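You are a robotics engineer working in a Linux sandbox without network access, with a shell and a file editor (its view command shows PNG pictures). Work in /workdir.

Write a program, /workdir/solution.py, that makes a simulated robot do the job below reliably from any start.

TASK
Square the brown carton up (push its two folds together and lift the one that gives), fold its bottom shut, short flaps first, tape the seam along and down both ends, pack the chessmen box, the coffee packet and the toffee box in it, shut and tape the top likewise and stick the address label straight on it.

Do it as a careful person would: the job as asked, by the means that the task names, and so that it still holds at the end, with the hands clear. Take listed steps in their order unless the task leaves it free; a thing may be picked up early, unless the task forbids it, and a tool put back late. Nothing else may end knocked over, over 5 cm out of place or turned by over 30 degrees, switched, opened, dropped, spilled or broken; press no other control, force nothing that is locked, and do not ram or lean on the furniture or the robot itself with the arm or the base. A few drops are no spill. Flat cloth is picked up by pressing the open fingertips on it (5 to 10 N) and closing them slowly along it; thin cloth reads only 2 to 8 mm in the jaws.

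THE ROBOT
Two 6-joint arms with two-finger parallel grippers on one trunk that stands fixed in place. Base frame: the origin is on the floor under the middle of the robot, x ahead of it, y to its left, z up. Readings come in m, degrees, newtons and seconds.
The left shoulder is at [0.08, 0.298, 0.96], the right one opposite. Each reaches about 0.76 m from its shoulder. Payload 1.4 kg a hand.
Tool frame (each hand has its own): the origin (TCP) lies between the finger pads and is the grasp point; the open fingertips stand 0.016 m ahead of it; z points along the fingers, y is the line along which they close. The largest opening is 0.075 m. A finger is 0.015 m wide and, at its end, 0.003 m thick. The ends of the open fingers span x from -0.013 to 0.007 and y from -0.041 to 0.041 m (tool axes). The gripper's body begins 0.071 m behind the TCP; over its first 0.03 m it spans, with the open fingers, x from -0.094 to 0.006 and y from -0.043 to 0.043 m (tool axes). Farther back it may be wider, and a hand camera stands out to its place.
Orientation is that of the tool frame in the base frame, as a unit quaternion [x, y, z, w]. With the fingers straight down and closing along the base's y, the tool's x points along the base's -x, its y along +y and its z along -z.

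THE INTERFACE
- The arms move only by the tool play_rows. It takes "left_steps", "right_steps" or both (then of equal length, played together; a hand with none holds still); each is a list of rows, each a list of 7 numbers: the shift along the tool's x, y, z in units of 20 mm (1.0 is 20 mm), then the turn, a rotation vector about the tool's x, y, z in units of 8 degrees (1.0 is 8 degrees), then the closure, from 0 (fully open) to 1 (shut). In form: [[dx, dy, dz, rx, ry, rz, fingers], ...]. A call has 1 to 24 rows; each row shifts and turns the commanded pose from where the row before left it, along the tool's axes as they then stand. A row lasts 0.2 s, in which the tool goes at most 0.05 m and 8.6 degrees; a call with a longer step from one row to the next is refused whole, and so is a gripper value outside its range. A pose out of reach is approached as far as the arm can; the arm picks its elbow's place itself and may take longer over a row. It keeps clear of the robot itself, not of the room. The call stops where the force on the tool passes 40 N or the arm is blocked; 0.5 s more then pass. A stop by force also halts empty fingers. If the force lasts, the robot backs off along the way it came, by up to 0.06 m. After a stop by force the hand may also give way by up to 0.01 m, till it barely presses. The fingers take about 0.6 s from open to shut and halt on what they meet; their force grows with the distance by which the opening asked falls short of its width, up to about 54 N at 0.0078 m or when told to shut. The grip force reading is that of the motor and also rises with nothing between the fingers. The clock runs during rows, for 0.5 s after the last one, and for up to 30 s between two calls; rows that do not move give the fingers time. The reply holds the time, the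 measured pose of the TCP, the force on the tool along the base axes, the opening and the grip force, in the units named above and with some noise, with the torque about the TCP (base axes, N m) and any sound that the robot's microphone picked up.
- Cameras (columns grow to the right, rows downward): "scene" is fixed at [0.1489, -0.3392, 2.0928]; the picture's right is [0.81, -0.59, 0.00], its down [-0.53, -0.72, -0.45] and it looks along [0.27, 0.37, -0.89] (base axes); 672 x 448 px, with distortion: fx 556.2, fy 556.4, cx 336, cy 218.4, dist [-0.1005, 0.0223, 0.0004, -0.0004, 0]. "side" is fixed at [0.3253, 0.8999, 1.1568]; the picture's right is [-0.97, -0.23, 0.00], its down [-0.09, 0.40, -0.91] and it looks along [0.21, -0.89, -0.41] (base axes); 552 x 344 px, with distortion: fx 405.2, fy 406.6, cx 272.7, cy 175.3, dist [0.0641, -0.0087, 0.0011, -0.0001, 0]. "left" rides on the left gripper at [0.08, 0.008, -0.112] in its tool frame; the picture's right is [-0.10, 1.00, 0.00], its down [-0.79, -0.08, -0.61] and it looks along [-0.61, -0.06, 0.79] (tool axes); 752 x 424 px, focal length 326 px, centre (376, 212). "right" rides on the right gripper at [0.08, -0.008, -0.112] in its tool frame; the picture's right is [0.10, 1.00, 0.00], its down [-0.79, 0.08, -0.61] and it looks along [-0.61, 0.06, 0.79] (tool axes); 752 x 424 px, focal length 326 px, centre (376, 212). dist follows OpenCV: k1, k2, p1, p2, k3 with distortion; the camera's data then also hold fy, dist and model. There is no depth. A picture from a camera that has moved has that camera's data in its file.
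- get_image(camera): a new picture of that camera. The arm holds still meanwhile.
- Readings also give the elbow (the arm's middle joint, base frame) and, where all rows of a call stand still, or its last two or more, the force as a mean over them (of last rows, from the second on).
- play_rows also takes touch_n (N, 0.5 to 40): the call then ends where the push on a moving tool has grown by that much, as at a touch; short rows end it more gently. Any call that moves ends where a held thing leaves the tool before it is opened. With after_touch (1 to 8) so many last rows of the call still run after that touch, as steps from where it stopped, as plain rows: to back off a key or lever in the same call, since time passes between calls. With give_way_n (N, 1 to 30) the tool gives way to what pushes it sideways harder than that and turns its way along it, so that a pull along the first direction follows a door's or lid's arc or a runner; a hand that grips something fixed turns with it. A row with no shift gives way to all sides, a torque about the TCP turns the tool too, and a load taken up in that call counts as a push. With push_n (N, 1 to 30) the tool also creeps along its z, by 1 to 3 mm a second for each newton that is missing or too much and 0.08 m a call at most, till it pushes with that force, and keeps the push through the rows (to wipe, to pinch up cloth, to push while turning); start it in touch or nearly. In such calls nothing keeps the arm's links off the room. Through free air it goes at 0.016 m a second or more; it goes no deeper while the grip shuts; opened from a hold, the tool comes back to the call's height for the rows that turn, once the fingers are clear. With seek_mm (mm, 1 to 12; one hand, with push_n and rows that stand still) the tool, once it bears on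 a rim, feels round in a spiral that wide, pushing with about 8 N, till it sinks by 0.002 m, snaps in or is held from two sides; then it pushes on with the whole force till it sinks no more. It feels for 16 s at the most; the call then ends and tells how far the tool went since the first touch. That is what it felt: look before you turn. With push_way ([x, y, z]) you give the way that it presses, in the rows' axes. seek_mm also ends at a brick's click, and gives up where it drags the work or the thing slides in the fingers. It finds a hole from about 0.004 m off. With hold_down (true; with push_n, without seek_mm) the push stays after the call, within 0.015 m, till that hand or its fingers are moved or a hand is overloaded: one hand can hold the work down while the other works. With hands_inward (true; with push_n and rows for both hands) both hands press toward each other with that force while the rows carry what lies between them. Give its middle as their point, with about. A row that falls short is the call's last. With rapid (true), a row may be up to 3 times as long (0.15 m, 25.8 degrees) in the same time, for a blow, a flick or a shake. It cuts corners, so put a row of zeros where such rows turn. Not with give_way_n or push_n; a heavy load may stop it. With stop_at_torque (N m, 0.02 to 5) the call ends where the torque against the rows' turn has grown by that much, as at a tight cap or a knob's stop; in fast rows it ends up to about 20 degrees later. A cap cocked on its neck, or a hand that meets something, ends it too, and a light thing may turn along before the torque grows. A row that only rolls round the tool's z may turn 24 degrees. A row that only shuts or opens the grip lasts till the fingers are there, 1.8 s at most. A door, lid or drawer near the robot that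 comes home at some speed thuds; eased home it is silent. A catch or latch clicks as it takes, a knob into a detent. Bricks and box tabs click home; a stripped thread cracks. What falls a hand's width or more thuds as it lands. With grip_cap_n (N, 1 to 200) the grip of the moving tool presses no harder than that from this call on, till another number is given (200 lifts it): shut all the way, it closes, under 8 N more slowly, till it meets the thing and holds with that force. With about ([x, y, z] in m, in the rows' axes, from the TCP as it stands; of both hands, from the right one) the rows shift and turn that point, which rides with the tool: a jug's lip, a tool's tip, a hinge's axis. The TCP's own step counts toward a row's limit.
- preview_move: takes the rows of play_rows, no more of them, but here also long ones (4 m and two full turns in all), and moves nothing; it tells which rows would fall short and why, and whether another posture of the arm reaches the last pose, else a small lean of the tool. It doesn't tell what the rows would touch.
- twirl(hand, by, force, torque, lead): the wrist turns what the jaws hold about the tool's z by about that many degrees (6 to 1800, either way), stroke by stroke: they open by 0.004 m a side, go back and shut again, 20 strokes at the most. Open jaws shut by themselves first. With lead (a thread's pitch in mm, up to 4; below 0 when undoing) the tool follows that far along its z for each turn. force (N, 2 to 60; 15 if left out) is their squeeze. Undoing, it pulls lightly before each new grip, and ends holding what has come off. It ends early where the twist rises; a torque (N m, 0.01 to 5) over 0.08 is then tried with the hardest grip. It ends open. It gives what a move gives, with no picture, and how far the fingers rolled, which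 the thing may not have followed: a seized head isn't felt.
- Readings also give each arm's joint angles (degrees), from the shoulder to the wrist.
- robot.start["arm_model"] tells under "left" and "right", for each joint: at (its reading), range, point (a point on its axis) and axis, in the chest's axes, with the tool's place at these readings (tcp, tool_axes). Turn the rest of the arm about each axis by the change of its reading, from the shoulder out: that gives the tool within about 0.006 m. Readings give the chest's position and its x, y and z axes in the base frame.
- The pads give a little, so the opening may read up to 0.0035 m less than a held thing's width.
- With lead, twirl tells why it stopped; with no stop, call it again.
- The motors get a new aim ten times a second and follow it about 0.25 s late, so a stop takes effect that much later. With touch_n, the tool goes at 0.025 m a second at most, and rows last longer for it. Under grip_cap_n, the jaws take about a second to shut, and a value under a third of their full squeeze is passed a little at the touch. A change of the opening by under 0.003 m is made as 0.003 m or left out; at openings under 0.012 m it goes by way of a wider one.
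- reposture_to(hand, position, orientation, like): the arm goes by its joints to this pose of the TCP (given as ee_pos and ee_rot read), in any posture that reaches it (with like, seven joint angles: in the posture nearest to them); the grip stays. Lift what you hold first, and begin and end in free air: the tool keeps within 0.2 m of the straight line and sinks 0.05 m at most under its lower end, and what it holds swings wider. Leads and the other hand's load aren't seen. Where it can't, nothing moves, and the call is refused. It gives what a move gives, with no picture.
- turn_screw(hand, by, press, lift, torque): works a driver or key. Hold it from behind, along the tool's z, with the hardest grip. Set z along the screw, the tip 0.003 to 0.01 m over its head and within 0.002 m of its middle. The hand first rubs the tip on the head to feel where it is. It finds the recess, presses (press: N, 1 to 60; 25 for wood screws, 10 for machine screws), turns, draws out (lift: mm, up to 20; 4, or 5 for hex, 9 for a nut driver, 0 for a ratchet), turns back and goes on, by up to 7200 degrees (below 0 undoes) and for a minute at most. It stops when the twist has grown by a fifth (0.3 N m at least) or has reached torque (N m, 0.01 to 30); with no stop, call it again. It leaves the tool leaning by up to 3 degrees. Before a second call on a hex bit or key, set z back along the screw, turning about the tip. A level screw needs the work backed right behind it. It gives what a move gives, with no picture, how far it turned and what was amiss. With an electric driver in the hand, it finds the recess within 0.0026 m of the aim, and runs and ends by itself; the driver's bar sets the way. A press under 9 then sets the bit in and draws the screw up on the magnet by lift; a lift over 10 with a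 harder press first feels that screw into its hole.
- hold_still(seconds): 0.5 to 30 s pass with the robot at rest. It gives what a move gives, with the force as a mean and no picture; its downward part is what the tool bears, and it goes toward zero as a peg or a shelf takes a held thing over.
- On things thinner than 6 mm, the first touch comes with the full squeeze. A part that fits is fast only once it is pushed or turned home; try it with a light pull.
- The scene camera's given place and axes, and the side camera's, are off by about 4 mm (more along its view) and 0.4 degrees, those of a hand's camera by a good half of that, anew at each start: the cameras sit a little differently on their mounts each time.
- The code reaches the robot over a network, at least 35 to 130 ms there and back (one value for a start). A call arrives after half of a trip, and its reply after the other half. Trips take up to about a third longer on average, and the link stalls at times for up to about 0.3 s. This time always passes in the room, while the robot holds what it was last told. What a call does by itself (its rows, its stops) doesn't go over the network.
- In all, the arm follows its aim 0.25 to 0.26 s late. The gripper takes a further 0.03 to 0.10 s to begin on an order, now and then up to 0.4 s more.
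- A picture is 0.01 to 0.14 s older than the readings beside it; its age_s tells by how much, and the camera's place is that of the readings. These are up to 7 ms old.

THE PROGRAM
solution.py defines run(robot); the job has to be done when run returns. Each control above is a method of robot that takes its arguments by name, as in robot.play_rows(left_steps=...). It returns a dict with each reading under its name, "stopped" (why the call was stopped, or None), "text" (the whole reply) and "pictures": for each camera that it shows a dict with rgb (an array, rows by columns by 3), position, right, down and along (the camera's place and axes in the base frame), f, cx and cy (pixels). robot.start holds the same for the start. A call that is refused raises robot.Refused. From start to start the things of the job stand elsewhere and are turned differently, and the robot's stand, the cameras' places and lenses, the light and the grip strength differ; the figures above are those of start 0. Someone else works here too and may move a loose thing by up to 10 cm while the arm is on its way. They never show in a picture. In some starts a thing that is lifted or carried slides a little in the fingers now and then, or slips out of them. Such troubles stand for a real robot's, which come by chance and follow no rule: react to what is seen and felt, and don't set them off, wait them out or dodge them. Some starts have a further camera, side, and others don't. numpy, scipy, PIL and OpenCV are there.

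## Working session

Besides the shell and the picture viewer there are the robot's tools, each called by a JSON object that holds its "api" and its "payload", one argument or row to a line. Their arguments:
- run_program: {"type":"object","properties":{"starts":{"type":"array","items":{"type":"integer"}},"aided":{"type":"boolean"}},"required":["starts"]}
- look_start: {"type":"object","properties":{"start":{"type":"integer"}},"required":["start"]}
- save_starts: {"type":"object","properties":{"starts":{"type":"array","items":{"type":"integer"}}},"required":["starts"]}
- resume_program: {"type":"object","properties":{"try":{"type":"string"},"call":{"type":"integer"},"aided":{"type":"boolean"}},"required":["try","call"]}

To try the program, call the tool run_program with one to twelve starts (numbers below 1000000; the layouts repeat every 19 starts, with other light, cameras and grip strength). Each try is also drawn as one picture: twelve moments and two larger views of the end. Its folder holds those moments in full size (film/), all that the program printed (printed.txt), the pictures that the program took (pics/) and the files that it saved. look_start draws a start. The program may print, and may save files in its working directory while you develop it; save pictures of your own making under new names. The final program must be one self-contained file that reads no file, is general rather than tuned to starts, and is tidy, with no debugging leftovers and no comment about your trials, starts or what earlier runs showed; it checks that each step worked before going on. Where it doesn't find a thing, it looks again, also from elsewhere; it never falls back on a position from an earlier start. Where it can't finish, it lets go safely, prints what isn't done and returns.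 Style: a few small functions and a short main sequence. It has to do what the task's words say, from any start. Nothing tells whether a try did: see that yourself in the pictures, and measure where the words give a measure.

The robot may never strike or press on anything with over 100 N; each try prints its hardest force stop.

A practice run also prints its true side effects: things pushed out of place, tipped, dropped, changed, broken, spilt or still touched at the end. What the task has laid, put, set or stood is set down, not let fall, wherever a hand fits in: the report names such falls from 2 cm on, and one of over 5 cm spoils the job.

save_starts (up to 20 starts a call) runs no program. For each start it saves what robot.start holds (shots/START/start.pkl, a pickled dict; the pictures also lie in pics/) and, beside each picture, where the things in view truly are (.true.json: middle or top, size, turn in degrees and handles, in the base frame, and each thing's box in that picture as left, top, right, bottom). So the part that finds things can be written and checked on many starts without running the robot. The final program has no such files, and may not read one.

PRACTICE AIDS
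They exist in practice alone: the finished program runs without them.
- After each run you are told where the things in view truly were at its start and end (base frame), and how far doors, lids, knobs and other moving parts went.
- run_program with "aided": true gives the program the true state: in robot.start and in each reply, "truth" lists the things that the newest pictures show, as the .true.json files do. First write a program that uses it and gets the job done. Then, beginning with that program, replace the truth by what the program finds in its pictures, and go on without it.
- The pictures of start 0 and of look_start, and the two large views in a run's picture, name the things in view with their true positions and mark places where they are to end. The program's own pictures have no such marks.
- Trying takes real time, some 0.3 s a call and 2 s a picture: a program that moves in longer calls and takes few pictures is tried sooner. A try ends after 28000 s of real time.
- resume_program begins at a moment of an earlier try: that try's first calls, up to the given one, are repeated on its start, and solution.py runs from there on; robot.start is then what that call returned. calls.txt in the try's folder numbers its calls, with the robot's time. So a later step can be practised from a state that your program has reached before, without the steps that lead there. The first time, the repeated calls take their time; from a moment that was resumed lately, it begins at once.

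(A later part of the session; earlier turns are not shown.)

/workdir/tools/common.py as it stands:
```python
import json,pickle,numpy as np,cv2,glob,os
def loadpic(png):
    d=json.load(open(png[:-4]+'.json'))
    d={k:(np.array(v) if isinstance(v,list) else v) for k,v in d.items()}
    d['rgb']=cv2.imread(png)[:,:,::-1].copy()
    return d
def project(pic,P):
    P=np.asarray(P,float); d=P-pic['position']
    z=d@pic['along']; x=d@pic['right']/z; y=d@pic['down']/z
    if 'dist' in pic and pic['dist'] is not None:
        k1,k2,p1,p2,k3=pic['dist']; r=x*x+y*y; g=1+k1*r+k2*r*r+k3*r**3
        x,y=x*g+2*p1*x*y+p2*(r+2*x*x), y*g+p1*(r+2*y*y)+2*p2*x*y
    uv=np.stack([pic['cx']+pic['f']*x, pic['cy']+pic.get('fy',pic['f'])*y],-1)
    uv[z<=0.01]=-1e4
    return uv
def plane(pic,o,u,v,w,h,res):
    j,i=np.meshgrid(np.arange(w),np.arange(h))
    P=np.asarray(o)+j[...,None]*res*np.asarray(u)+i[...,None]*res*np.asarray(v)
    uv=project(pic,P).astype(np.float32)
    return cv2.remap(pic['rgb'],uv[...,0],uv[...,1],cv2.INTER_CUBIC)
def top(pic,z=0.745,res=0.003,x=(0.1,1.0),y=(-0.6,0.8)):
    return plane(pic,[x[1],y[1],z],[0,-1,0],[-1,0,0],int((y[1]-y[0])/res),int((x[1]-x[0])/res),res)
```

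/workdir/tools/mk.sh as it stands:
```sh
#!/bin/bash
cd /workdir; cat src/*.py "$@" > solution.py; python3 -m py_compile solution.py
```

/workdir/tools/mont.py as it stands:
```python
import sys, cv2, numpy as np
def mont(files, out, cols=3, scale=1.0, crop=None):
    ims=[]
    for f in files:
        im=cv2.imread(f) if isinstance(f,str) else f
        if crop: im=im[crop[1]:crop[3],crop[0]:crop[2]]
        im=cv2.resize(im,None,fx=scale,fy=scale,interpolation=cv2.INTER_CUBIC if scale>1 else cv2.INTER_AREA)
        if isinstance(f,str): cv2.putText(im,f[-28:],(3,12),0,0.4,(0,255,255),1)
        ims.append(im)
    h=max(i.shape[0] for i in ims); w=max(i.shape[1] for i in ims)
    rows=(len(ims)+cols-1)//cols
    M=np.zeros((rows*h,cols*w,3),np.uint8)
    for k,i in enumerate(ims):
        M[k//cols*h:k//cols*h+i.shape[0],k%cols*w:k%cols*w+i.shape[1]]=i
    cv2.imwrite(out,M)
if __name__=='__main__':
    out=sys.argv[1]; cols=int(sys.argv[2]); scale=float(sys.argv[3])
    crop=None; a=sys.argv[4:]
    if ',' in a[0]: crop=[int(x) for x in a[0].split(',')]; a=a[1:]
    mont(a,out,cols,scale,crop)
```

```bash
cd /workdir && tools/mk.sh && cp -r src old/src_088 && rm -rf runs/0[0-5]*_start*/pics runs/0[0-5]*_start*/film 2>/dev/null; cat tools/env.py | grep -n "runs/" | head; du -sh runs
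```

```text
38:    d=sorted(glob.glob(f'/workdir/runs/{run}*'))[0]; b=begin(Fake(16)); out=[]
75:    d='/workdir/runs/'+d; s=int(d.split('start')[1]); b=b or Body(Fake(s%19)); out=[]; T=truth0(s%19)
103:    d=sorted(glob.glob(f'/workdir/runs/{run}*'))[0]; st=revive(pickle.loads(pickle.load(open(d+'/states.pkl','rb'))[n]))
127:    d=sorted(glob.glob(f'/workdir/runs/{run}*'))[0]
6.3G	runs
```

{"api": "run_program", "payload": {
  "starts": [95,100,102,103,104,105,106,107,108,109,112,113],
  "aided": true
}}

```text
start 95: the program ran to its end; ended at 1151 s after 643 calls; force stops 0; side effects: none; picture: runs/088_start95/film.png
truly, at the start (base frame, m): brown carton middle [0.493, 0.303, 0.742], turned -106.0 degrees; chessmen box middle [0.646, -0.042, 0.761], turned -18.0 degrees; brown carton inside top [0.451, 0.316, 0.818], turned -106.0 degrees; coffee packet middle [0.642, -0.204, 0.76], turned 158.0 degrees; toffee box middle [0.681, 0.185, 0.757], turned -172.0 degrees; address label middle [0.438, -0.089, 0.815], turned -84.0 degrees; brown carton back bottom flap middle [0.366, 0.184, 0.751], turned to 0.0 degrees (shut 90.0, open 0.0); brown carton front bottom flap middle [0.408, 0.328, 0.742], turned to 0.0 degrees (shut 90.0, open 0.0); brown carton left bottom flap middle [0.421, 0.361, 0.748], turned to 0.0 degrees (shut 90.0, open 0.0); brown carton back wall middle [0.452, 0.159, 0.751], turned to 178.0 degrees (shut 90.0, open 0.0); brown carton right wall middle [0.442, 0.125, 0.744], turned to 2.0 degrees (shut 90.0, open 0.0); brown carton left wall middle [0.503, 0.337, 0.748], turned to 2.0 degrees (shut 90.0, open 0.0); brown carton back top flap middle [0.537, 0.135, 0.751], turned to 0.0 degrees (shut 90.0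, open 0.0); brown carton front top flap middle [0.579, 0.279, 0.742], turned to 0.0 degrees (shut 90.0, open 0.0); brown carton left top flap middle [0.585, 0.313, 0.748], turned to 0.0 degrees (shut 90.0, open 0.0); label feeder middle [0.464, -0.086, 0.777], turned -84.0 degrees
truly, at the end (base frame, m): brown carton middle [0.455, 0.062, 0.792], turned -134.0 degrees; address label middle [0.415, 0.095, 0.845], turned -44.0 degrees; brown carton back top flap middle [0.368, 0.138, 0.843], turned to 90.3 degrees (shut 90.0, open 0.0); brown carton left top flap middle [0.45, 0.165, 0.839], turned to 90.8 degrees (shut 90.0, open 0.0); brown carton back wall middle [0.34, 0.164, 0.792], turned to 92.6 degrees (shut 90.0, open 0.0); brown carton left wall middle [0.475, 0.194, 0.792], turned to 87.4 degrees (shut 90.0, open 0.0); brown carton front top flap middle [0.428, 0.089, 0.843], turned to 90.3 degrees (shut 90.0, open 0.0); brown carton right top flap middle [0.346, 0.061, 0.839], turned to 90.0 degrees (shut 90.0, open 0.0); label feeder middle [0.464, -0.086, 0.777], turned -84.0 degrees; brown carton right wall middle [0.32, 0.033, 0.792], turned to 87.4 degrees (shut 90.0, open 0.0); red tape gun middle [0.498, 0.548, 0.769], turned 10.0 degrees
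truly, parts that move: brown carton back bottom flap turns from 90 (shut) to 0 (open) degrees: 0 at the start, -11.1 to 90.3 on the way, 90 at the end; brown carton front bottom flap turns from 90 (shut) to 0 (open) degrees: 0 at the start, 0 to 90.3 on the way, 90.2 at the end; brown carton left bottom flap turns from 90 (shut) to 0 (open) degrees: 0 at the start, -0.4 to 148.3 on the way, 89.7 at the end; brown carton back wall turns from 90 (shut) to 0 (open) degrees: 178 at the start, 45 to 178 on the way, 92.6 at the end; brown carton right wall turns from 90 (shut) to 0 (open) degrees: 2 at the start, 2 to 135 on the way, 87.4 at the end; brown carton left wall turns from 90 (shut) to 0 (open) degrees: 2 at the start, 2 to 135 on the way, 87.4 at the end; brown carton back top flap turns from 90 (shut) to 0 (open) degrees: 0 at the start, -3 to 90.4 on the way, 90.3 at the end; brown carton front top flap turns from 90 (shut) to 0 (open) degrees: 0 at the start, -10.2 to 90.3 on the way, 90.3 at the end

start 100: the program ran to its end; ended at 1417 s after 820 calls; force stops 0; side effects: none; picture: runs/088_start100/film.png
truly, at the start (base frame, m): brown carton middle [0.331, 0.289, 0.742], turned -113.0 degrees; chessmen box middle [0.564, -0.133, 0.761], turned 157.0 degrees; brown carton inside top [0.29, 0.306, 0.818], turned -113.0 degrees; coffee packet middle [0.321, -0.343, 0.76], turned -177.0 degrees; toffee box middle [0.531, -0.004, 0.757], turned -156.0 degrees; address label middle [0.313, -0.091, 0.815], turned -98.0 degrees; brown carton left top flap middle [0.423, 0.288, 0.748], turned to 0.0 degrees (shut 90.0, open 0.0); brown carton left wall middle [0.344, 0.321, 0.748], turned to 2.0 degrees (shut 90.0, open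 0.0); brown carton front top flap middle [0.413, 0.254, 0.742], turned to 0.0 degrees (shut 90.0, open 0.0); brown carton left bottom flap middle [0.266, 0.354, 0.748], turned to 0.0 degrees (shut 90.0, open 0.0); brown carton back top flap middle [0.354, 0.116, 0.751], turned to 0.0 degrees (shut 90.0, open 0.0); brown carton back wall middle [0.272, 0.151, 0.751], turned to 178.0 degrees (shut 90.0, open 0.0); brown carton front bottom flap middle [0.249, 0.323, 0.742], turned to 0.0 degrees (shut 90.0, open 0.0); brown carton back bottom flap middle [0.191, 0.185, 0.751], turned to 0.0 degrees (shut 90.0, open 0.0); leaflet middle [0.65, 0.276, 0.873], turned -89.0 degrees; red tape gun middle [0.366, 0.519, 0.769], turned 5.0 degrees
truly, at the end (base frame, m): brown carton middle [0.456, 0.084, 0.792], turned -137.0 degrees; address label middle [0.419, 0.116, 0.845], turned -47.0 degrees; brown carton back top flap middle [0.373, 0.164, 0.843], turned to 90.3 degrees (shut 90.0, open 0.0); brown carton back wall middle [0.347, 0.192, 0.792], turned to 92.2 degrees (shut 90.0, open 0.0); brown carton left top flap middle [0.456, 0.187, 0.838], turned to 91.1 degrees (shut 90.0, open 0.0); red tape gun middle [0.362, 0.516, 0.769], turned 5.0 degrees; brown carton left wall middle [0.483, 0.215, 0.792], turned to 87.8 degrees (shut 90.0, open 0.0); label feeder middle [0.363, -0.095, 0.777], turned -83.0 degrees; brown carton front top flap middle [0.43, 0.112, 0.843], turned to 90.3 degrees (shut 90.0, open 0.0); brown carton right top flap middle [0.347, 0.088, 0.839], turned to 90.0 degrees (shut 90.0, open 0.0); brown carton back bottom flap middle [0.373, 0.164, 0.742], turned to 90.0 degrees (shut 90.0, open 0.0); brown carton right wall middle [0.32, 0.061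, 0.792], turned to 87.8 degrees (shut 90.0, open 0.0); leaflet middle [0.652, 0.276, 0.873], turned -88.0 degrees
truly, parts that move: brown carton left top flap turns from 90 (shut) to 0 (open) degrees: 0 at the start, 0 to 150.8 on the way, 91.1 at the end; brown carton left wall turns from 90 (shut) to 0 (open) degrees: 2 at the start, 2 to 135 on the way, 87.8 at the end; brown carton front top flap turns from 90 (shut) to 0 (open) degrees: 0 at the start, -11.6 to 90.3 on the way, 90.3 at the end; brown carton left bottom flap turns from 90 (shut) to 0 (open) degrees: 0 at the start, 0 to 150.9 on the way, 89.7 at the end; brown carton back top flap turns from 90 (shut) to 0 (open) degrees: 0 at the start, -4.1 to 90.4 on the way, 90.3 at the end; brown carton back wall turns from 90 (shut) to 0 (open) degrees: 178 at the start, 45 to 178 on the way, 92.2 at the end; brown carton front bottom flap turns from 90 (shut) to 0 (open) degrees: 0 at the start, -1.9 to 90.4 on the way, 90.2 at the end; brown carton back bottom flap turns from 90 (shut) to 0 (open) degrees: 0 at the start, -11.8 to 90.4 on the way, 90 at the end

start 102: the program ran to its end; ended at 1311 s after 793 calls; force stops 0; side effects: none; picture: runs/088_start102/film.png
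truly, at the start (base frame, m): brown carton middle [0.311, 0.161, 0.742], turned -43.0 degrees; chessmen box middle [0.506, -0.302, 0.761], turned -9.0 degrees; brown carton inside top [0.28, 0.129, 0.818], turned -43.0 degrees; coffee packet middle [0.605, -0.116, 0.76], turned -26.0 degrees; toffee box middle [0.466, -0.136, 0.757], turned -14.0 degrees; address label middle [0.257, -0.204, 0.815], turned -85.0 degrees; brown carton left bottom flap middle [0.227, 0.124, 0.748], turned to 0.0 degrees (shut 90.0, open 0.0); brown carton front bottom flap middle [0.25, 0.097, 0.742], turned to 0.0 degrees (shut 90.0, open 0.0); brown carton left wall middle [0.285, 0.185, 0.748], turned to 2.0 degrees (shut 90.0, open 0.0); brown carton back bottom flap middle [0.359, -0.006, 0.751], turned to 0.0 degrees (shut 90.0, open 0.0); brown carton back wall middle [0.42, 0.058, 0.751], turned to 178.0 degrees (shut 90.0, open 0.0); brown carton left top flap middle [0.343, 0.247, 0.748], turned to 0.0 degrees (shut 90.0, open 0.0); brown carton front top flap middle [0.372, 0.226, 0.742], turned to 0.0 degrees (shut 90.0, open 0.0); brown carton right bottom flap middle [0.387, -0.027, 0.744], turned to -0.0 degrees (shut 90.0, open 0.0); brown carton back top flap middle [0.481, 0.123, 0.751], turned to 0.0 degrees (shut 90.0, open 0.0); label feeder middle [0.283, -0.202, 0.777], turned -85.0 degrees
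truly, at the end (base frame, m): brown carton middle [0.459, 0.058, 0.792], turned -131.0 degrees; address label middle [0.415, 0.088, 0.845], turned -41.0 degrees; brown carton back top flap middle [0.37, 0.132, 0.843], turned to 90.3 degrees (shut 90.0, open 0.0); brown carton left top flap middle [0.45, 0.163, 0.835], turned to 96.2 degrees (shut 90.0, open 0.0); label feeder middle [0.312, -0.201, 0.777], turned -66.0 degrees; brown carton back wall middle [0.342, 0.157, 0.792], turned to 91.3 degrees (shut 90.0, open 0.0); red tape gun middle [0.4, 0.518, 0.769], turned 27.0 degrees; brown carton front top flap middle [0.43, 0.083, 0.843], turned to 90.3 degrees (shut 90.0, open 0.0); brown carton right top flap middle [0.351, 0.053, 0.839], turned to 90.0 degrees (shut 90.0, open 0.0); brown carton right wall middle [0.326, 0.024, 0.792], turned to 88.7 degrees (shut 90.0, open 0.0)
truly, parts that move: brown carton left bottom flap turns from 90 (shut) to 0 (open) degrees: 0 at the start, 0 to 152.5 on the way, 89.7 at the end; brown carton front bottom flap turns from 90 (shut) to 0 (open) degrees: 0 at the start, -0.7 to 90.5 on the way, 90.2 at the end; brown carton left wall turns from 90 (shut) to 0 (open) degrees: 2 at the start, 2 to 135 on the way, 88.7 at the end; brown carton back bottom flap turns from 90 (shut) to 0 (open) degrees: 0 at the start, -11.7 to 90.3 on the way, 90 at the end; brown carton back wall turns from 90 (shut) to 0 (open) degrees: 178 at the start, 45 to 178 on the way, 91.3 at the end; brown carton left top flap turns from 90 (shut) to 0 (open) degrees: 0 at the start, 0 to 158.9 on the way, 96.2 at the end; brown carton front top flap turns from 90 (shut) to 0 (open) degrees: 0 at the start, -10.6 to 90.3 on the way, 90.3 at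 the end; brown carton right bottom flap turns from 90 (shut) to 0 (open) degrees: -0 at the start, -0 to 101 on the way, 89.9 at the end

start 103: the program ran to its end; ended at 1186 s after 690 calls; force stops 0; side effects: none; picture: runs/088_start103/film.png
truly, at the start (base frame, m): brown carton middle [0.545, 0.235, 0.742], turned -107.0 degrees; chessmen box middle [0.688, -0.228, 0.761], turned 63.0 degrees; brown carton inside top [0.502, 0.248, 0.818], turned -107.0 degrees; coffee packet middle [0.535, -0.287, 0.76], turned -176.0 degrees; toffee box middle [0.671, 0.063, 0.757], turned 94.0 degrees; address label middle [0.444, -0.13, 0.815], turned -82.0 degrees; brown carton back bottom flap middle [0.415, 0.118, 0.751], turned to 0.0 degrees (shut 90.0, open 0.0); brown carton right bottom flap middle [0.408, 0.083, 0.744], turned to -0.0 degrees (shut 90.0, open 0.0); brown carton back wall middle [0.5, 0.091, 0.751], turned to 178.0 degrees (shut 90.0, open 0.0); brown carton front bottom flap middle [0.46, 0.261, 0.742], turned to 0.0 degrees (shut 90.0, open 0.0); brown carton right wall middle [0.489, 0.058, 0.744], turned to 2.0 degrees (shut 90.0, open 0.0); brown carton left bottom flap middle [0.474, 0.293, 0.748], turned to 0.0 degrees (shut 90.0, open 0.0); brown carton left wall middle [0.555, 0.268, 0.748], turned to 2.0 degrees (shut 90.0, open 0.0); brown carton back top flap middle [0.585, 0.065, 0.751], turned to 0.0 degrees (shut 90.0, open 0.0); label feeder middle [0.47, -0.126, 0.777], turned -82.0 degrees; brown carton front top flap middle [0.629, 0.208, 0.742], turned to 0.0 degrees (shut 90.0, open 0.0)
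truly, at the end (base frame, m): brown carton middle [0.474, 0.063, 0.792], turned -133.0 degrees; address label middle [0.432, 0.098, 0.845], turned -43.0 degrees; brown carton back top flap middle [0.386, 0.138, 0.843], turned to 90.3 degrees (shut 90.0, open 0.0); brown carton back wall middle [0.358, 0.164, 0.792], turned to 92.6 degrees (shut 90.0, open 0.0); brown carton left top flap middle [0.468, 0.166, 0.835], turned to 95.5 degrees (shut 90.0, open 0.0); brown carton left wall middle [0.493, 0.195, 0.792], turned to 87.4 degrees (shut 90.0, open 0.0); brown carton front top flap middle [0.446, 0.09, 0.843], turned to 90.3 degrees (shut 90.0, open 0.0); red tape gun middle [0.482, 0.483, 0.769], turned 8.0 degrees; label feeder middle [0.47, -0.126, 0.777], turned -82.0 degrees; brown carton right top flap middle [0.364, 0.061, 0.839], turned to 90.0 degrees (shut 90.0, open 0.0); brown carton right wall middle [0.339, 0.033, 0.792], turned to 87.4 degrees (shut 90.0, open 0.0)
truly, parts that move: brown carton back bottom flap turns from 90 (shut) to 0 (open) degrees: 0 at the start, -11.6 to 90.3 on the way, 90 at the end; brown carton right bottom flap turns from 90 (shut) to 0 (open) degrees: -0 at the start, -0 to 96.8 on the way, 89.7 at the end; brown carton back wall turns from 90 (shut) to 0 (open) degrees: 178 at the start, 45 to 178 on the way, 92.6 at the end; brown carton front bottom flap turns from 90 (shut) to 0 (open) degrees: 0 at the start, 0 to 90.4 on the way, 90 at the end; brown carton right wall turns from 90 (shut) to 0 (open) degrees: 2 at the start, 2 to 135 on the way, 87.4 at the end; brown carton left bottom flap turns from 90 (shut) to 0 (open) degrees: 0 at the start, 0 to 151.2 on the way, 89.7 at the end; brown carton left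 wall turns from 90 (shut) to 0 (open) degrees: 2 at the start, 2 to 135 on the way, 87.4 at the end; brown carton back top flap turns from 90 (shut) to 0 (open) degrees: 0 at the start, -5 to 90.4 on the way, 90.3 at the end

start 104: the program ran to its end; ended at 1145 s after 693 calls; force stops 0; side effects: none; picture: runs/088_start104/film.png
truly, at the start (base frame, m): brown carton middle [0.375, 0.19, 0.742], turned -90.0 degrees; chessmen box middle [0.55, -0.141, 0.761], turned 102.0 degrees; brown carton inside top [0.33, 0.19, 0.818], turned -90.0 degrees; coffee packet middle [0.464, -0.29, 0.76], turned -82.0 degrees; toffee box middle [0.575, 0.021, 0.757], turned -106.0 degrees; address label middle [0.305, -0.255, 0.815], turned -90.0 degrees; brown carton left wall middle [0.375, 0.225, 0.748], turned to 2.0 degrees (shut 90.0, open 0.0); brown carton left bottom flap middle [0.29, 0.225, 0.748], turned to 0.0 degrees (shut 90.0, open 0.0); brown carton front bottom flap middle [0.286, 0.19, 0.742], turned to 0.0 degrees (shut 90.0, open 0.0); label feeder middle [0.331, -0.255, 0.777], turned -90.0 degrees; brown carton left top flap middle [0.46, 0.225, 0.748], turned to 0.0 degrees (shut 90.0, open 0.0); brown carton front top flap middle [0.464, 0.19, 0.742], turned to 0.0 degrees (shut 90.0, open 0.0); brown carton right bottom flap middle [0.29, 0.005, 0.744], turned to -0.0 degrees (shut 90.0, open 0.0); brown carton back wall middle [0.375, 0.04, 0.751], turned to 178.0 degrees (shut 90.0, open 0.0); brown carton right wall middle [0.375, 0.005, 0.744], turned to 2.0 degrees (shut 90.0, open 0.0); brown carton back bottom flap middle [0.286, 0.04, 0.751], turned to 0.0 degrees (shut 90.0, open 0.0)
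truly, at the end (base frame, m): brown carton middle [0.473, 0.06, 0.792], turned -133.0 degrees; address label middle [0.431, 0.091, 0.845], turned -43.0 degrees; brown carton back top flap middle [0.384, 0.134, 0.843], turned to 90.3 degrees (shut 90.0, open 0.0); brown carton back wall middle [0.356, 0.16, 0.792], turned to 92.5 degrees (shut 90.0, open 0.0); label feeder middle [0.344, -0.256, 0.777], turned -82.0 degrees; brown carton left top flap middle [0.466, 0.163, 0.838], turned to 92.5 degrees (shut 90.0, open 0.0); red tape gun middle [0.453, 0.438, 0.769], turned 10.0 degrees; brown carton left wall middle [0.491, 0.192, 0.792], turned to 87.5 degrees (shut 90.0, open 0.0); brown carton front top flap middle [0.445, 0.086, 0.843], turned to 90.3 degrees (shut 90.0, open 0.0); brown carton right top flap middle [0.364, 0.057, 0.839], turned to 90.0 degrees (shut 90.0, open 0.0); brown carton right wall middle [0.339, 0.028, 0.792], turned to 87.5 degrees (shut 90.0, open 0.0)
truly, parts that move: brown carton left wall turns from 90 (shut) to 0 (open) degrees: 2 at the start, 2 to 135 on the way, 87.5 at the end; brown carton left bottom flap turns from 90 (shut) to 0 (open) degrees: 0 at the start, 0 to 148.3 on the way, 89.7 at the end; brown carton front bottom flap turns from 90 (shut) to 0 (open) degrees: 0 at the start, -0.1 to 90.3 on the way, 90 at the end; brown carton left top flap turns from 90 (shut) to 0 (open) degrees: 0 at the start, 0 to 153 on the way, 92.5 at the end; brown carton front top flap turns from 90 (shut) to 0 (open) degrees: 0 at the start, -10.9 to 90.4 on the way, 90.3 at the end; brown carton right bottom flap turns from 90 (shut) to 0 (open) degrees: -0 at the start, -0 to 97.9 on the way, 89.7 at the end; brown carton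 back wall turns from 90 (shut) to 0 (open) degrees: 178 at the start, 45 to 178 on the way, 92.5 at the end; brown carton right wall turns from 90 (shut) to 0 (open) degrees: 2 at the start, 2 to 135 on the way, 87.5 at the end

start 105: the program ran to its end; ended at 1148 s after 678 calls; force stops 0; side effects: none; picture: runs/088_start105/film.png
truly, at the start (base frame, m): brown carton middle [0.387, 0.3, 0.742], turned -86.0 degrees; chessmen box middle [0.609, 0.174, 0.761], turned -97.0 degrees; brown carton inside top [0.343, 0.297, 0.818], turned -86.0 degrees; coffee packet middle [0.342, -0.224, 0.76], turned 165.0 degrees; toffee box middle [0.606, -0.026, 0.757], turned -44.0 degrees; address label middle [0.446, -0.039, 0.815], turned -87.0 degrees; brown carton left bottom flap middle [0.3, 0.329, 0.748], turned to 0.0 degrees (shut 90.0, open 0.0); brown carton front bottom flap middle [0.298, 0.294, 0.742], turned to 0.0 degrees (shut 90.0, open 0.0); brown carton left wall middle [0.384, 0.335, 0.748], turned to 2.0 degrees (shut 90.0, open 0.0); brown carton back bottom flap middle [0.31, 0.144, 0.751], turned to 0.0 degrees (shut 90.0, open 0.0); brown carton back wall middle [0.398, 0.151, 0.751], turned to 178.0 degrees (shut 90.0, open 0.0); brown carton left top flap middle [0.469, 0.342, 0.748], turned to 0.0 degrees (shut 90.0, open 0.0); brown carton front top flap middle [0.476, 0.307, 0.742], turned to 0.0 degrees (shut 90.0, open 0.0); brown carton back top flap middle [0.487, 0.157, 0.751], turned to 0.0 degrees (shut 90.0, open 0.0); label feeder middle [0.471, -0.037, 0.777], turned -87.0 degrees; red tape gun middle [0.544, 0.538, 0.769], turned -5.0 degrees
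truly, at the end (base frame, m): brown carton middle [0.453, 0.097, 0.792], turned -137.0 degrees; address label middle [0.416, 0.129, 0.845], turned -47.0 degrees; brown carton back top flap middle [0.369, 0.176, 0.843], turned to 90.3 degrees (shut 90.0, open 0.0); brown carton left top flap middle [0.453, 0.2, 0.838], turned to 91.1 degrees (shut 90.0, open 0.0); brown carton back wall middle [0.343, 0.204, 0.792], turned to 92.5 degrees (shut 90.0, open 0.0); brown carton left wall middle [0.479, 0.227, 0.792], turned to 87.5 degrees (shut 90.0, open 0.0); brown carton front top flap middle [0.427, 0.124, 0.843], turned to 90.3 degrees (shut 90.0, open 0.0); brown carton right top flap middle [0.343, 0.101, 0.839], turned to 90.0 degrees (shut 90.0, open 0.0); brown carton back bottom flap middle [0.369, 0.176, 0.742], turned to 90.0 degrees (shut 90.0, open 0.0); brown carton right wall middle [0.317, 0.074, 0.792], turned to 87.5 degrees (shut 90.0, open 0.0); label feeder middle [0.472, -0.037, 0.777], turned -87.0 degrees; red tape gun middle [0.54, 0.538, 0.769], turned -6.0 degrees
truly, parts that move: brown carton left bottom flap turns from 90 (shut) to 0 (open) degrees: 0 at the start, 0 to 148.8 on the way, 89.7 at the end; brown carton front bottom flap turns from 90 (shut) to 0 (open) degrees: 0 at the start, -1 to 90.3 on the way, 90.2 at the end; brown carton left wall turns from 90 (shut) to 0 (open) degrees: 2 at the start, 2 to 135 on the way, 87.5 at the end; brown carton back bottom flap turns from 90 (shut) to 0 (open) degrees: 0 at the start, -11.4 to 90.3 on the way, 90 at the end; brown carton back wall turns from 90 (shut) to 0 (open) degrees: 178 at the start, 45 to 178 on the way, 92.5 at the end; brown carton left top flap turns from 90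 (shut) to 0 (open) degrees: 0 at the start, 0 to 150.7 on the way, 91.1 at the end; brown carton front top flap turns from 90 (shut) to 0 (open) degrees: 0 at the start, -10.5 to 90.3 on the way, 90.3 at the end; brown carton back top flap turns from 90 (shut) to 0 (open) degrees: 0 at the start, 0 to 90.4 on the way, 90.3 at the end

start 106: the program ran to its end; ended at 1224 s after 754 calls; force stops 0; side effects: none; picture: runs/088_start106/film.png
truly, at the start (base frame, m): brown carton middle [0.525, 0.29, 0.742], turned -90.0 degrees; chessmen box middle [0.776, -0.11, 0.761], turned -76.0 degrees; brown carton inside top [0.48, 0.29, 0.818], turned -90.0 degrees; coffee packet middle [0.633, -0.195, 0.76], turned -89.0 degrees; toffee box middle [0.748, 0.07, 0.757], turned -9.0 degrees; address label middle [0.455, -0.155, 0.815], turned -90.0 degrees; brown carton front bottom flap middle [0.436, 0.29, 0.742], turned to 0.0 degrees (shut 90.0, open 0.0); brown carton left bottom flap middle [0.44, 0.325, 0.748], turned to 0.0 degrees (shut 90.0, open 0.0); brown carton back bottom flap middle [0.436, 0.14, 0.751], turned to 0.0 degrees (shut 90.0, open 0.0); brown carton right bottom flap middle [0.44, 0.105, 0.744], turned to -0.0 degrees (shut 90.0, open 0.0); brown carton left wall middle [0.525, 0.325, 0.748], turned to 2.0 degrees (shut 90.0, open 0.0); brown carton back wall middle [0.525, 0.14, 0.751], turned to 178.0 degrees (shut 90.0, open 0.0); brown carton right wall middle [0.525, 0.105, 0.744], turned to 2.0 degrees (shut 90.0, open 0.0); brown carton left top flap middle [0.61, 0.325, 0.748], turned to 0.0 degrees (shut 90.0, open 0.0); brown carton front top flap middle [0.614, 0.29, 0.742], turned to 0.0 degrees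 (shut 90.0, open 0.0); brown carton back top flap middle [0.614, 0.14, 0.751], turned to 0.0 degrees (shut 90.0, open 0.0)
truly, at the end (base frame, m): brown carton middle [0.506, 0.06, 0.792], turned -137.0 degrees; address label middle [0.468, 0.097, 0.845], turned -48.0 degrees; brown carton back top flap middle [0.422, 0.14, 0.843], turned to 90.3 degrees (shut 90.0, open 0.0); brown carton back wall middle [0.396, 0.168, 0.792], turned to 92.6 degrees (shut 90.0, open 0.0); brown carton left top flap middle [0.506, 0.163, 0.839], turned to 90.6 degrees (shut 90.0, open 0.0); label feeder middle [0.481, -0.155, 0.777], turned -90.0 degrees; brown carton right top flap middle [0.396, 0.065, 0.839], turned to 90.0 degrees (shut 90.0, open 0.0); brown carton left wall middle [0.533, 0.19, 0.792], turned to 87.4 degrees (shut 90.0, open 0.0); brown carton front top flap middle [0.48, 0.088, 0.843], turned to 90.3 degrees (shut 90.0, open 0.0); brown carton right wall middle [0.369, 0.038, 0.792], turned to 87.4 degrees (shut 90.0, open 0.0); red tape gun middle [0.601, 0.539, 0.769], turned 10.0 degrees
truly, parts that move: brown carton front bottom flap turns from 90 (shut) to 0 (open) degrees: 0 at the start, -1.5 to 90.4 on the way, 90.2 at the end; brown carton left bottom flap turns from 90 (shut) to 0 (open) degrees: 0 at the start, 0 to 146.6 on the way, 89.7 at the end; brown carton back bottom flap turns from 90 (shut) to 0 (open) degrees: 0 at the start, -11.4 to 90.3 on the way, 90 at the end; brown carton right bottom flap turns from 90 (shut) to 0 (open) degrees: -0 at the start, -0 to 97 on the way, 89.7 at the end; brown carton left wall turns from 90 (shut) to 0 (open) degrees: 2 at the start, 2 to 135 on the way, 87.4 at the end; brown carton back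 wall turns from 90 (shut) to 0 (open) degrees: 178 at the start, 45 to 178 on the way, 92.6 at the end; brown carton right wall turns from 90 (shut) to 0 (open) degrees: 2 at the start, 2 to 135 on the way, 87.4 at the end; brown carton left top flap turns from 90 (shut) to 0 (open) degrees: 0 at the start, 0 to 150.2 on the way, 90.6 at the end

start 107: the program ran to its end; ended at 1109 s after 677 calls; force stops 0; side effects: none; picture: runs/088_start107/film.png
truly, at the start (base frame, m): brown carton middle [0.475, 0.29, 0.742], turned -90.0 degrees; chessmen box middle [0.583, -0.146, 0.761], turned -99.0 degrees; brown carton inside top [0.43, 0.29, 0.818], turned -90.0 degrees; coffee packet middle [0.706, -0.194, 0.76], turned 79.0 degrees; toffee box middle [0.708, -0.083, 0.757], turned -9.0 degrees; address label middle [0.405, -0.155, 0.815], turned -90.0 degrees; brown carton front bottom flap middle [0.386, 0.29, 0.742], turned to 0.0 degrees (shut 90.0, open 0.0); brown carton left bottom flap middle [0.39, 0.325, 0.748], turned to 0.0 degrees (shut 90.0, open 0.0); brown carton back bottom flap middle [0.386, 0.14, 0.751], turned to 0.0 degrees (shut 90.0, open 0.0); brown carton right bottom flap middle [0.39, 0.105, 0.744], turned to -0.0 degrees (shut 90.0, open 0.0); brown carton left wall middle [0.475, 0.325, 0.748], turned to 2.0 degrees (shut 90.0, open 0.0); brown carton back wall middle [0.475, 0.14, 0.751], turned to 178.0 degrees (shut 90.0, open 0.0); brown carton right wall middle [0.475, 0.105, 0.744], turned to 2.0 degrees (shut 90.0, open 0.0); label feeder middle [0.431, -0.155, 0.777], turned -90.0 degrees; brown carton left top flap middle [0.56, 0.325, 0.748], turned to 0.0 degrees (shut 90.0, open 0.0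); brown carton front top flap middle [0.564, 0.29, 0.742], turned to 0.0 degrees (shut 90.0, open 0.0)
truly, at the end (base frame, m): brown carton middle [0.463, 0.064, 0.792], turned -133.0 degrees; address label middle [0.421, 0.091, 0.845], turned -42.0 degrees; brown carton back top flap middle [0.374, 0.138, 0.843], turned to 90.3 degrees (shut 90.0, open 0.0); brown carton left top flap middle [0.456, 0.167, 0.838], turned to 91.3 degrees (shut 90.0, open 0.0); brown carton back wall middle [0.346, 0.164, 0.792], turned to 92.4 degrees (shut 90.0, open 0.0); brown carton left wall middle [0.48, 0.196, 0.792], turned to 87.6 degrees (shut 90.0, open 0.0); label feeder middle [0.431, -0.155, 0.777], turned -90.0 degrees; brown carton front top flap middle [0.435, 0.09, 0.843], turned to 90.3 degrees (shut 90.0, open 0.0); brown carton right top flap middle [0.353, 0.061, 0.839], turned to 90.0 degrees (shut 90.0, open 0.0); brown carton back bottom flap middle [0.374, 0.138, 0.742], turned to 90.0 degrees (shut 90.0, open 0.0); brown carton right wall middle [0.328, 0.032, 0.792], turned to 87.6 degrees (shut 90.0, open 0.0); red tape gun middle [0.551, 0.538, 0.769], turned 11.0 degrees
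truly, parts that move: brown carton front bottom flap turns from 90 (shut) to 0 (open) degrees: 0 at the start, -0.7 to 90.4 on the way, 90.2 at the end; brown carton left bottom flap turns from 90 (shut) to 0 (open) degrees: 0 at the start, 0 to 147.6 on the way, 89.7 at the end; brown carton back bottom flap turns from 90 (shut) to 0 (open) degrees: 0 at the start, -11.5 to 90.3 on the way, 90 at the end; brown carton right bottom flap turns from 90 (shut) to 0 (open) degrees: -0 at the start, -0 to 98.3 on the way, 89.7 at the end; brown carton left wall turns from 90 (shut) to 0 (open) degrees: 2 at the start, 2 to 135 on the way, 87.6 at the end; brown carton back wall turns from 90 (shut) to 0 (open) degrees: 178 at the start, 45 to 178 on the way, 92.4 at the end; brown carton right wall turns from 90 (shut) to 0 (open) degrees: 2 at the start, 2 to 135 on the way, 87.6 at the end; brown carton left top flap turns from 90 (shut) to 0 (open) degrees: 0 at the start, 0 to 151.1 on the way, 91.3 at the end

start 108: the program ran to its end; ended at 1207 s after 729 calls; force stops 1, the hardest at 40 N; side effects: none; picture: runs/088_start108/film.png
truly, at the start (base frame, m): brown carton middle [0.458, 0.289, 0.742], turned -99.0 degrees; chessmen box middle [0.437, -0.001, 0.761], turned 173.0 degrees; brown carton inside top [0.414, 0.297, 0.818], turned -99.0 degrees; coffee packet middle [0.569, -0.126, 0.76], turned 24.0 degrees; toffee box middle [0.449, -0.171, 0.757], turned 67.0 degrees; address label middle [0.256, -0.09, 0.815], turned -79.0 degrees; brown carton back bottom flap middle [0.346, 0.156, 0.751], turned to 0.0 degrees (shut 90.0, open 0.0); brown carton front bottom flap middle [0.37, 0.304, 0.742], turned to 0.0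 degrees (shut 90.0, open 0.0); brown carton right bottom flap middle [0.345, 0.12, 0.744], turned to -0.0 degrees (shut 90.0, open 0.0); brown carton left bottom flap middle [0.38, 0.338, 0.748], turned to 0.0 degrees (shut 90.0, open 0.0); brown carton back wall middle [0.434, 0.141, 0.751], turned to 178.0 degrees (shut 90.0, open 0.0); brown carton right wall middle [0.428, 0.107, 0.744], turned to 2.0 degrees (shut 90.0, open 0.0); brown carton left wall middle [0.464, 0.324, 0.748], turned to 2.0 degrees (shut 90.0, open 0.0); brown carton back top flap middle [0.522, 0.127, 0.751], turned to 0.0 degrees (shut 90.0, open 0.0); brown carton front top flap middle [0.546, 0.275, 0.742], turned to 0.0 degrees (shut 90.0, open 0.0); brown carton left top flap middle [0.548, 0.31, 0.748], turned to 0.0 degrees (shut 90.0, open 0.0)
truly, at the end (base frame, m): brown carton middle [0.481, 0.105, 0.792], turned -132.0 degrees; address label middle [0.44, 0.138, 0.845], turned -43.0 degrees; brown carton back top flap middle [0.391, 0.178, 0.843], turned to 90.3 degrees (shut 90.0, open 0.0); brown carton back wall middle [0.363, 0.204, 0.792], turned to 92.6 degrees (shut 90.0, open 0.0); brown carton left top flap middle [0.472, 0.208, 0.838], turned to 91.6 degrees (shut 90.0, open 0.0); brown carton left wall middle [0.497, 0.238, 0.792], turned to 87.4 degrees (shut 90.0, open 0.0); brown carton front top flap middle [0.452, 0.131, 0.843], turned to 90.3 degrees (shut 90.0, open 0.0); brown carton right top flap middle [0.371, 0.101, 0.839], turned to 90.0 degrees (shut 90.0, open 0.0); label feeder middle [0.304, -0.081, 0.777], turned -64.0 degrees; brown carton back bottom flap middle [0.391, 0.178, 0.742], turned to 90.0 degrees (shut 90.0, open 0.0); brown carton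 right wall middle [0.346, 0.072, 0.792], turned to 87.4 degrees (shut 90.0, open 0.0); red tape gun middle [0.445, 0.587, 0.769], turned 3.0 degrees
truly, parts that move: brown carton back bottom flap turns from 90 (shut) to 0 (open) degrees: 0 at the start, -11.5 to 90.3 on the way, 90 at the end; brown carton front bottom flap turns from 90 (shut) to 0 (open) degrees: 0 at the start, 0 to 90.3 on the way, 90.2 at the end; brown carton right bottom flap turns from 90 (shut) to 0 (open) degrees: -0 at the start, -0 to 98.1 on the way, 89.7 at the end; brown carton left bottom flap turns from 90 (shut) to 0 (open) degrees: 0 at the start, 0 to 148.3 on the way, 89.7 at the end; brown carton back wall turns from 90 (shut) to 0 (open) degrees: 178 at the start, 45 to 178 on the way, 92.6 at the end; brown carton right wall turns from 90 (shut) to 0 (open) degrees: 2 at the start, 2 to 135 on the way, 87.4 at the end; brown carton left wall turns from 90 (shut) to 0 (open) degrees: 2 at the start, 2 to 135 on the way, 87.4 at the end; brown carton back top flap turns from 90 (shut) to 0 (open) degrees: 0 at the start, -4.6 to 90.4 on the way, 90.3 at the end

start 109: the program ran to its end; ended at 1341 s after 811 calls; force stops 0; side effects: coffee packet was let fall 2 cm into its place; picture: runs/088_start109/film.png
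truly, at the start (base frame, m): brown carton middle [0.356, 0.195, 0.742], turned -103.0 degrees; chessmen box middle [0.47, -0.153, 0.761], turned 91.0 degrees; brown carton inside top [0.313, 0.205, 0.818], turned -103.0 degrees; coffee packet middle [0.48, -0.323, 0.76], turned 38.0 degrees; toffee box middle [0.509, 0.022, 0.757], turned -3.0 degrees; address label middle [0.23, -0.177, 0.815], turned -94.0 degrees; brown carton back wall middle [0.322, 0.049, 0.751], turned to 178.0 degrees (shut 90.0, open 0.0); brown carton back bottom flap middle [0.235, 0.07, 0.751], turned to 0.0 degrees (shut 90.0, open 0.0); brown carton front bottom flap middle [0.27, 0.216, 0.742], turned to 0.0 degrees (shut 90.0, open 0.0); brown carton left wall middle [0.364, 0.229, 0.748], turned to 2.0 degrees (shut 90.0, open 0.0); brown carton left bottom flap middle [0.282, 0.249, 0.748], turned to 0.0 degrees (shut 90.0, open 0.0); brown carton right wall middle [0.314, 0.015, 0.744], turned to 2.0 degrees (shut 90.0, open 0.0); brown carton right bottom flap middle [0.231, 0.035, 0.744], turned to -0.0 degrees (shut 90.0, open 0.0); label feeder middle [0.256, -0.178, 0.777], turned -94.0 degrees; brown carton back top flap middle [0.408, 0.029, 0.751], turned to 0.0 degrees (shut 90.0, open 0.0); brown carton front top flap middle [0.443, 0.175, 0.742], turned to 0.0 degrees (shut 90.0, open 0.0)
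truly, at the end (base frame, m): brown carton middle [0.465, 0.076, 0.792], turned -132.0 degrees; chessmen box middle [0.442, -0.039, 0.761], turned 77.0 degrees; address label middle [0.424, 0.11, 0.845], turned -41.0 degrees; brown carton back top flap middle [0.375, 0.148, 0.843], turned to 90.3 degrees (shut 90.0, open 0.0); red tape gun middle [0.358, 0.451, 0.769], turned 10.0 degrees; brown carton left top flap middle [0.456, 0.179, 0.838], turned to 91.8 degrees (shut 90.0, open 0.0); brown carton back wall middle [0.347, 0.174, 0.792], turned to 92.4 degrees (shut 90.0, open 0.0); label feeder middle [0.296, -0.178, 0.777], turned -68.0 degrees; brown carton left wall middle [0.481, 0.208, 0.792], turned to 87.6 degrees (shut 90.0, open 0.0); brown carton front top flap middle [0.437, 0.101, 0.843], turned to 90.3 degrees (shut 90.0, open 0.0); brown carton right top flap middle [0.356, 0.071, 0.839], turned to 90.0 degrees (shut 90.0, open 0.0); brown carton back bottom flap middle [0.375, 0.148, 0.742], turned to 90.0 degrees (shut 90.0, open 0.0); brown carton right wall middle [0.332, 0.041, 0.792], turned to 87.6 degrees (shut 90.0, open 0.0)
truly, parts that move: brown carton back wall turns from 90 (shut) to 0 (open) degrees: 178 at the start, 45 to 178 on the way, 92.4 at the end; brown carton back bottom flap turns from 90 (shut) to 0 (open) degrees: 0 at the start, -11.3 to 90.3 on the way, 90 at the end; brown carton front bottom flap turns from 90 (shut) to 0 (open) degrees: 0 at the start, -0.4 to 90.3 on the way, 90 at the end; brown carton left wall turns from 90 (shut) to 0 (open) degrees: 2 at the start, 2 to 135 on the way, 87.6 at the end; brown carton left bottom flap turns from 90 (shut) to 0 (open) degrees: 0 at the start, 0 to 145.5 on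 the way, 89.7 at the end; brown carton right wall turns from 90 (shut) to 0 (open) degrees: 2 at the start, 2 to 135 on the way, 87.6 at the end; brown carton right bottom flap turns from 90 (shut) to 0 (open) degrees: -0 at the start, -0 to 96.8 on the way, 89.7 at the end; brown carton back top flap turns from 90 (shut) to 0 (open) degrees: 0 at the start, -3.9 to 90.4 on the way, 90.3 at the end

start 112: the program ran to its end; ended at 1278 s after 753 calls; force stops 0; side effects: none; picture: runs/088_start112/film.png
truly, at the start (base frame, m): brown carton middle [0.382, 0.293, 0.742], turned -80.0 degrees; chessmen box middle [0.572, -0.092, 0.761], turned 110.0 degrees; brown carton inside top [0.338, 0.285, 0.818], turned -80.0 degrees; coffee packet middle [0.538, -0.286, 0.76], turned -136.0 degrees; toffee box middle [0.619, 0.232, 0.757], turned 152.0 degrees; address label middle [0.374, -0.084, 0.815], turned -121.0 degrees; brown carton left wall middle [0.376, 0.327, 0.748], turned to 2.0 degrees (shut 90.0, open 0.0); brown carton left bottom flap middle [0.292, 0.312, 0.748], turned to 0.0 degrees (shut 90.0, open 0.0); brown carton front bottom flap middle [0.295, 0.277, 0.742], turned to 0.0 degrees (shut 90.0, open 0.0); brown carton left top flap middle [0.459, 0.342, 0.748], turned to 0.0 degrees (shut 90.0, open 0.0); brown carton front top flap middle [0.469, 0.309, 0.742], turned to 0.0 degrees (shut 90.0, open 0.0); brown carton back wall middle [0.409, 0.145, 0.751], turned to 178.0 degrees (shut 90.0, open 0.0); brown carton back bottom flap middle [0.321, 0.13, 0.751], turned to 0.0 degrees (shut 90.0, open 0.0); brown carton back top flap middle [0.496, 0.161, 0.751], turned to 0.0 degrees (shut 90.0, open 0.0);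 brown carton right top flap middle [0.498, 0.126, 0.744], turned to -0.0 degrees (shut 90.0, open 0.0); label feeder middle [0.396, -0.097, 0.777], turned -121.0 degrees
truly, at the end (base frame, m): brown carton middle [0.473, 0.066, 0.792], turned -145.0 degrees; address label middle [0.437, 0.105, 0.845], turned -55.0 degrees; brown carton back top flap middle [0.401, 0.156, 0.843], turned to 90.3 degrees (shut 90.0, open 0.0); brown carton back wall middle [0.378, 0.187, 0.792], turned to 92.5 degrees (shut 90.0, open 0.0); brown carton left top flap middle [0.486, 0.168, 0.839], turned to 90.6 degrees (shut 90.0, open 0.0); brown carton right top flap middle [0.365, 0.085, 0.839], turned to 90.0 degrees (shut 90.0, open 0.0); label feeder middle [0.431, -0.115, 0.777], turned -96.0 degrees; brown carton front top flap middle [0.45, 0.097, 0.843], turned to 90.3 degrees (shut 90.0, open 0.0); brown carton left wall middle [0.517, 0.192, 0.792], turned to 87.5 degrees (shut 90.0, open 0.0); brown carton back bottom flap middle [0.401, 0.156, 0.742], turned to 90.0 degrees (shut 90.0, open 0.0); brown carton right wall middle [0.334, 0.062, 0.792], turned to 87.5 degrees (shut 90.0, open 0.0); red tape gun middle [0.476, 0.54, 0.769], turned 12.0 degrees
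truly, parts that move: brown carton left wall turns from 90 (shut) to 0 (open) degrees: 2 at the start, 2 to 135 on the way, 87.5 at the end; brown carton left bottom flap turns from 90 (shut) to 0 (open) degrees: 0 at the start, 0 to 148.3 on the way, 89.7 at the end; brown carton front bottom flap turns from 90 (shut) to 0 (open) degrees: 0 at the start, -0.1 to 90.3 on the way, 90 at the end; brown carton left top flap turns from 90 (shut) to 0 (open) degrees: 0 at the start, 0 to 150.3 on the way, 90.6 at the end; brown carton front top flap turns from 90 (shut) to 0 (open) degrees: 0 at the start, -10.6 to 90.3 on the way, 90.3 at the end; brown carton back wall turns from 90 (shut) to 0 (open) degrees: 178 at the start, 45 to 178 on the way, 92.5 at the end; brown carton back bottom flap turns from 90 (shut) to 0 (open) degrees: 0 at the start, -11.2 to 90.3 on the way, 90 at the end; brown carton back top flap turns from 90 (shut) to 0 (open) degrees: 0 at the start, -3.3 to 90.4 on the way, 90.3 at the end

start 113: the program ran to its end; ended at 1077 s after 641 calls; force stops 0; side effects: none; picture: runs/088_start113/film.png
truly, at the start (base frame, m): brown carton middle [0.437, 0.249, 0.742], turned -103.0 degrees; chessmen box middle [0.671, 0.142, 0.761], turned 169.0 degrees; brown carton inside top [0.393, 0.259, 0.818], turned -103.0 degrees; coffee packet middle [0.688, -0.078, 0.76], turned 83.0 degrees; toffee box middle [0.59, -0.15, 0.757], turned -128.0 degrees; address label middle [0.387, -0.135, 0.815], turned -58.0 degrees; brown carton left bottom flap middle [0.362, 0.302, 0.748], turned to 0.0 degrees (shut 90.0, open 0.0); brown carton front bottom flap middle [0.35, 0.269, 0.742], turned to 0.0 degrees (shut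 90.0, open 0.0); brown carton back bottom flap middle [0.316, 0.123, 0.751], turned to 0.0 degrees (shut 90.0, open 0.0); brown carton left wall middle [0.445, 0.283, 0.748], turned to 2.0 degrees (shut 90.0, open 0.0); brown carton right bottom flap middle [0.312, 0.087, 0.744], turned to -0.0 degrees (shut 90.0, open 0.0); brown carton back wall middle [0.403, 0.103, 0.751], turned to 178.0 degrees (shut 90.0, open 0.0); brown carton right wall middle [0.395, 0.068, 0.744], turned to 2.0 degrees (shut 90.0, open 0.0); brown carton left top flap middle [0.527, 0.264, 0.748], turned to 0.0 degrees (shut 90.0, open 0.0); brown carton front top flap middle [0.523, 0.229, 0.742], turned to 0.0 degrees (shut 90.0, open 0.0); label feeder middle [0.409, -0.121, 0.777], turned -58.0 degrees
truly, at the end (base frame, m): brown carton middle [0.474, 0.062, 0.792], turned -132.0 degrees; address label middle [0.436, 0.092, 0.845], turned -47.0 degrees; brown carton back top flap middle [0.383, 0.134, 0.843], turned to 90.3 degrees (shut 90.0, open 0.0); brown carton left top flap middle [0.465, 0.165, 0.837], turned to 93.1 degrees (shut 90.0, open 0.0); brown carton back wall middle [0.355, 0.16, 0.792], turned to 92.5 degrees (shut 90.0, open 0.0); label feeder middle [0.409, -0.121, 0.777], turned -58.0 degrees; brown carton left wall middle [0.489, 0.195, 0.792], turned to 87.5 degrees (shut 90.0, open 0.0); brown carton front top flap middle [0.445, 0.088, 0.843], turned to 90.3 degrees (shut 90.0, open 0.0); brown carton right top flap middle [0.364, 0.057, 0.839], turned to 90.0 degrees (shut 90.0, open 0.0); brown carton right wall middle [0.34, 0.027, 0.792], turned to 87.5 degrees (shut 90.0, open 0.0); red tape gun middle [0.61, 0.514, 0.769], turned 15.0 degrees
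truly, parts that move: brown carton left bottom flap turns from 90 (shut) to 0 (open) degrees: 0 at the start, 0 to 149.7 on the way, 89.7 at the end; brown carton front bottom flap turns from 90 (shut) to 0 (open) degrees: 0 at the start, -1.7 to 90.4 on the way, 90 at the end; brown carton back bottom flap turns from 90 (shut) to 0 (open) degrees: 0 at the start, -11 to 90.3 on the way, 90 at the end; brown carton left wall turns from 90 (shut) to 0 (open) degrees: 2 at the start, 2 to 135 on the way, 87.5 at the end; brown carton right bottom flap turns from 90 (shut) to 0 (open) degrees: -0 at the start, -0 to 98.5 on the way, 89.7 at the end; brown carton back wall turns from 90 (shut) to 0 (open) degrees: 178 at the start, 45 to 178 on the way, 92.5 at the end; brown carton right wall turns from 90 (shut) to 0 (open) degrees: 2 at the start, 2 to 135 on the way, 87.5 at the end; brown carton left top flap turns from 90 (shut) to 0 (open) degrees: 0 at the start, 0 to 154 on the way, 93.1 at the end
```

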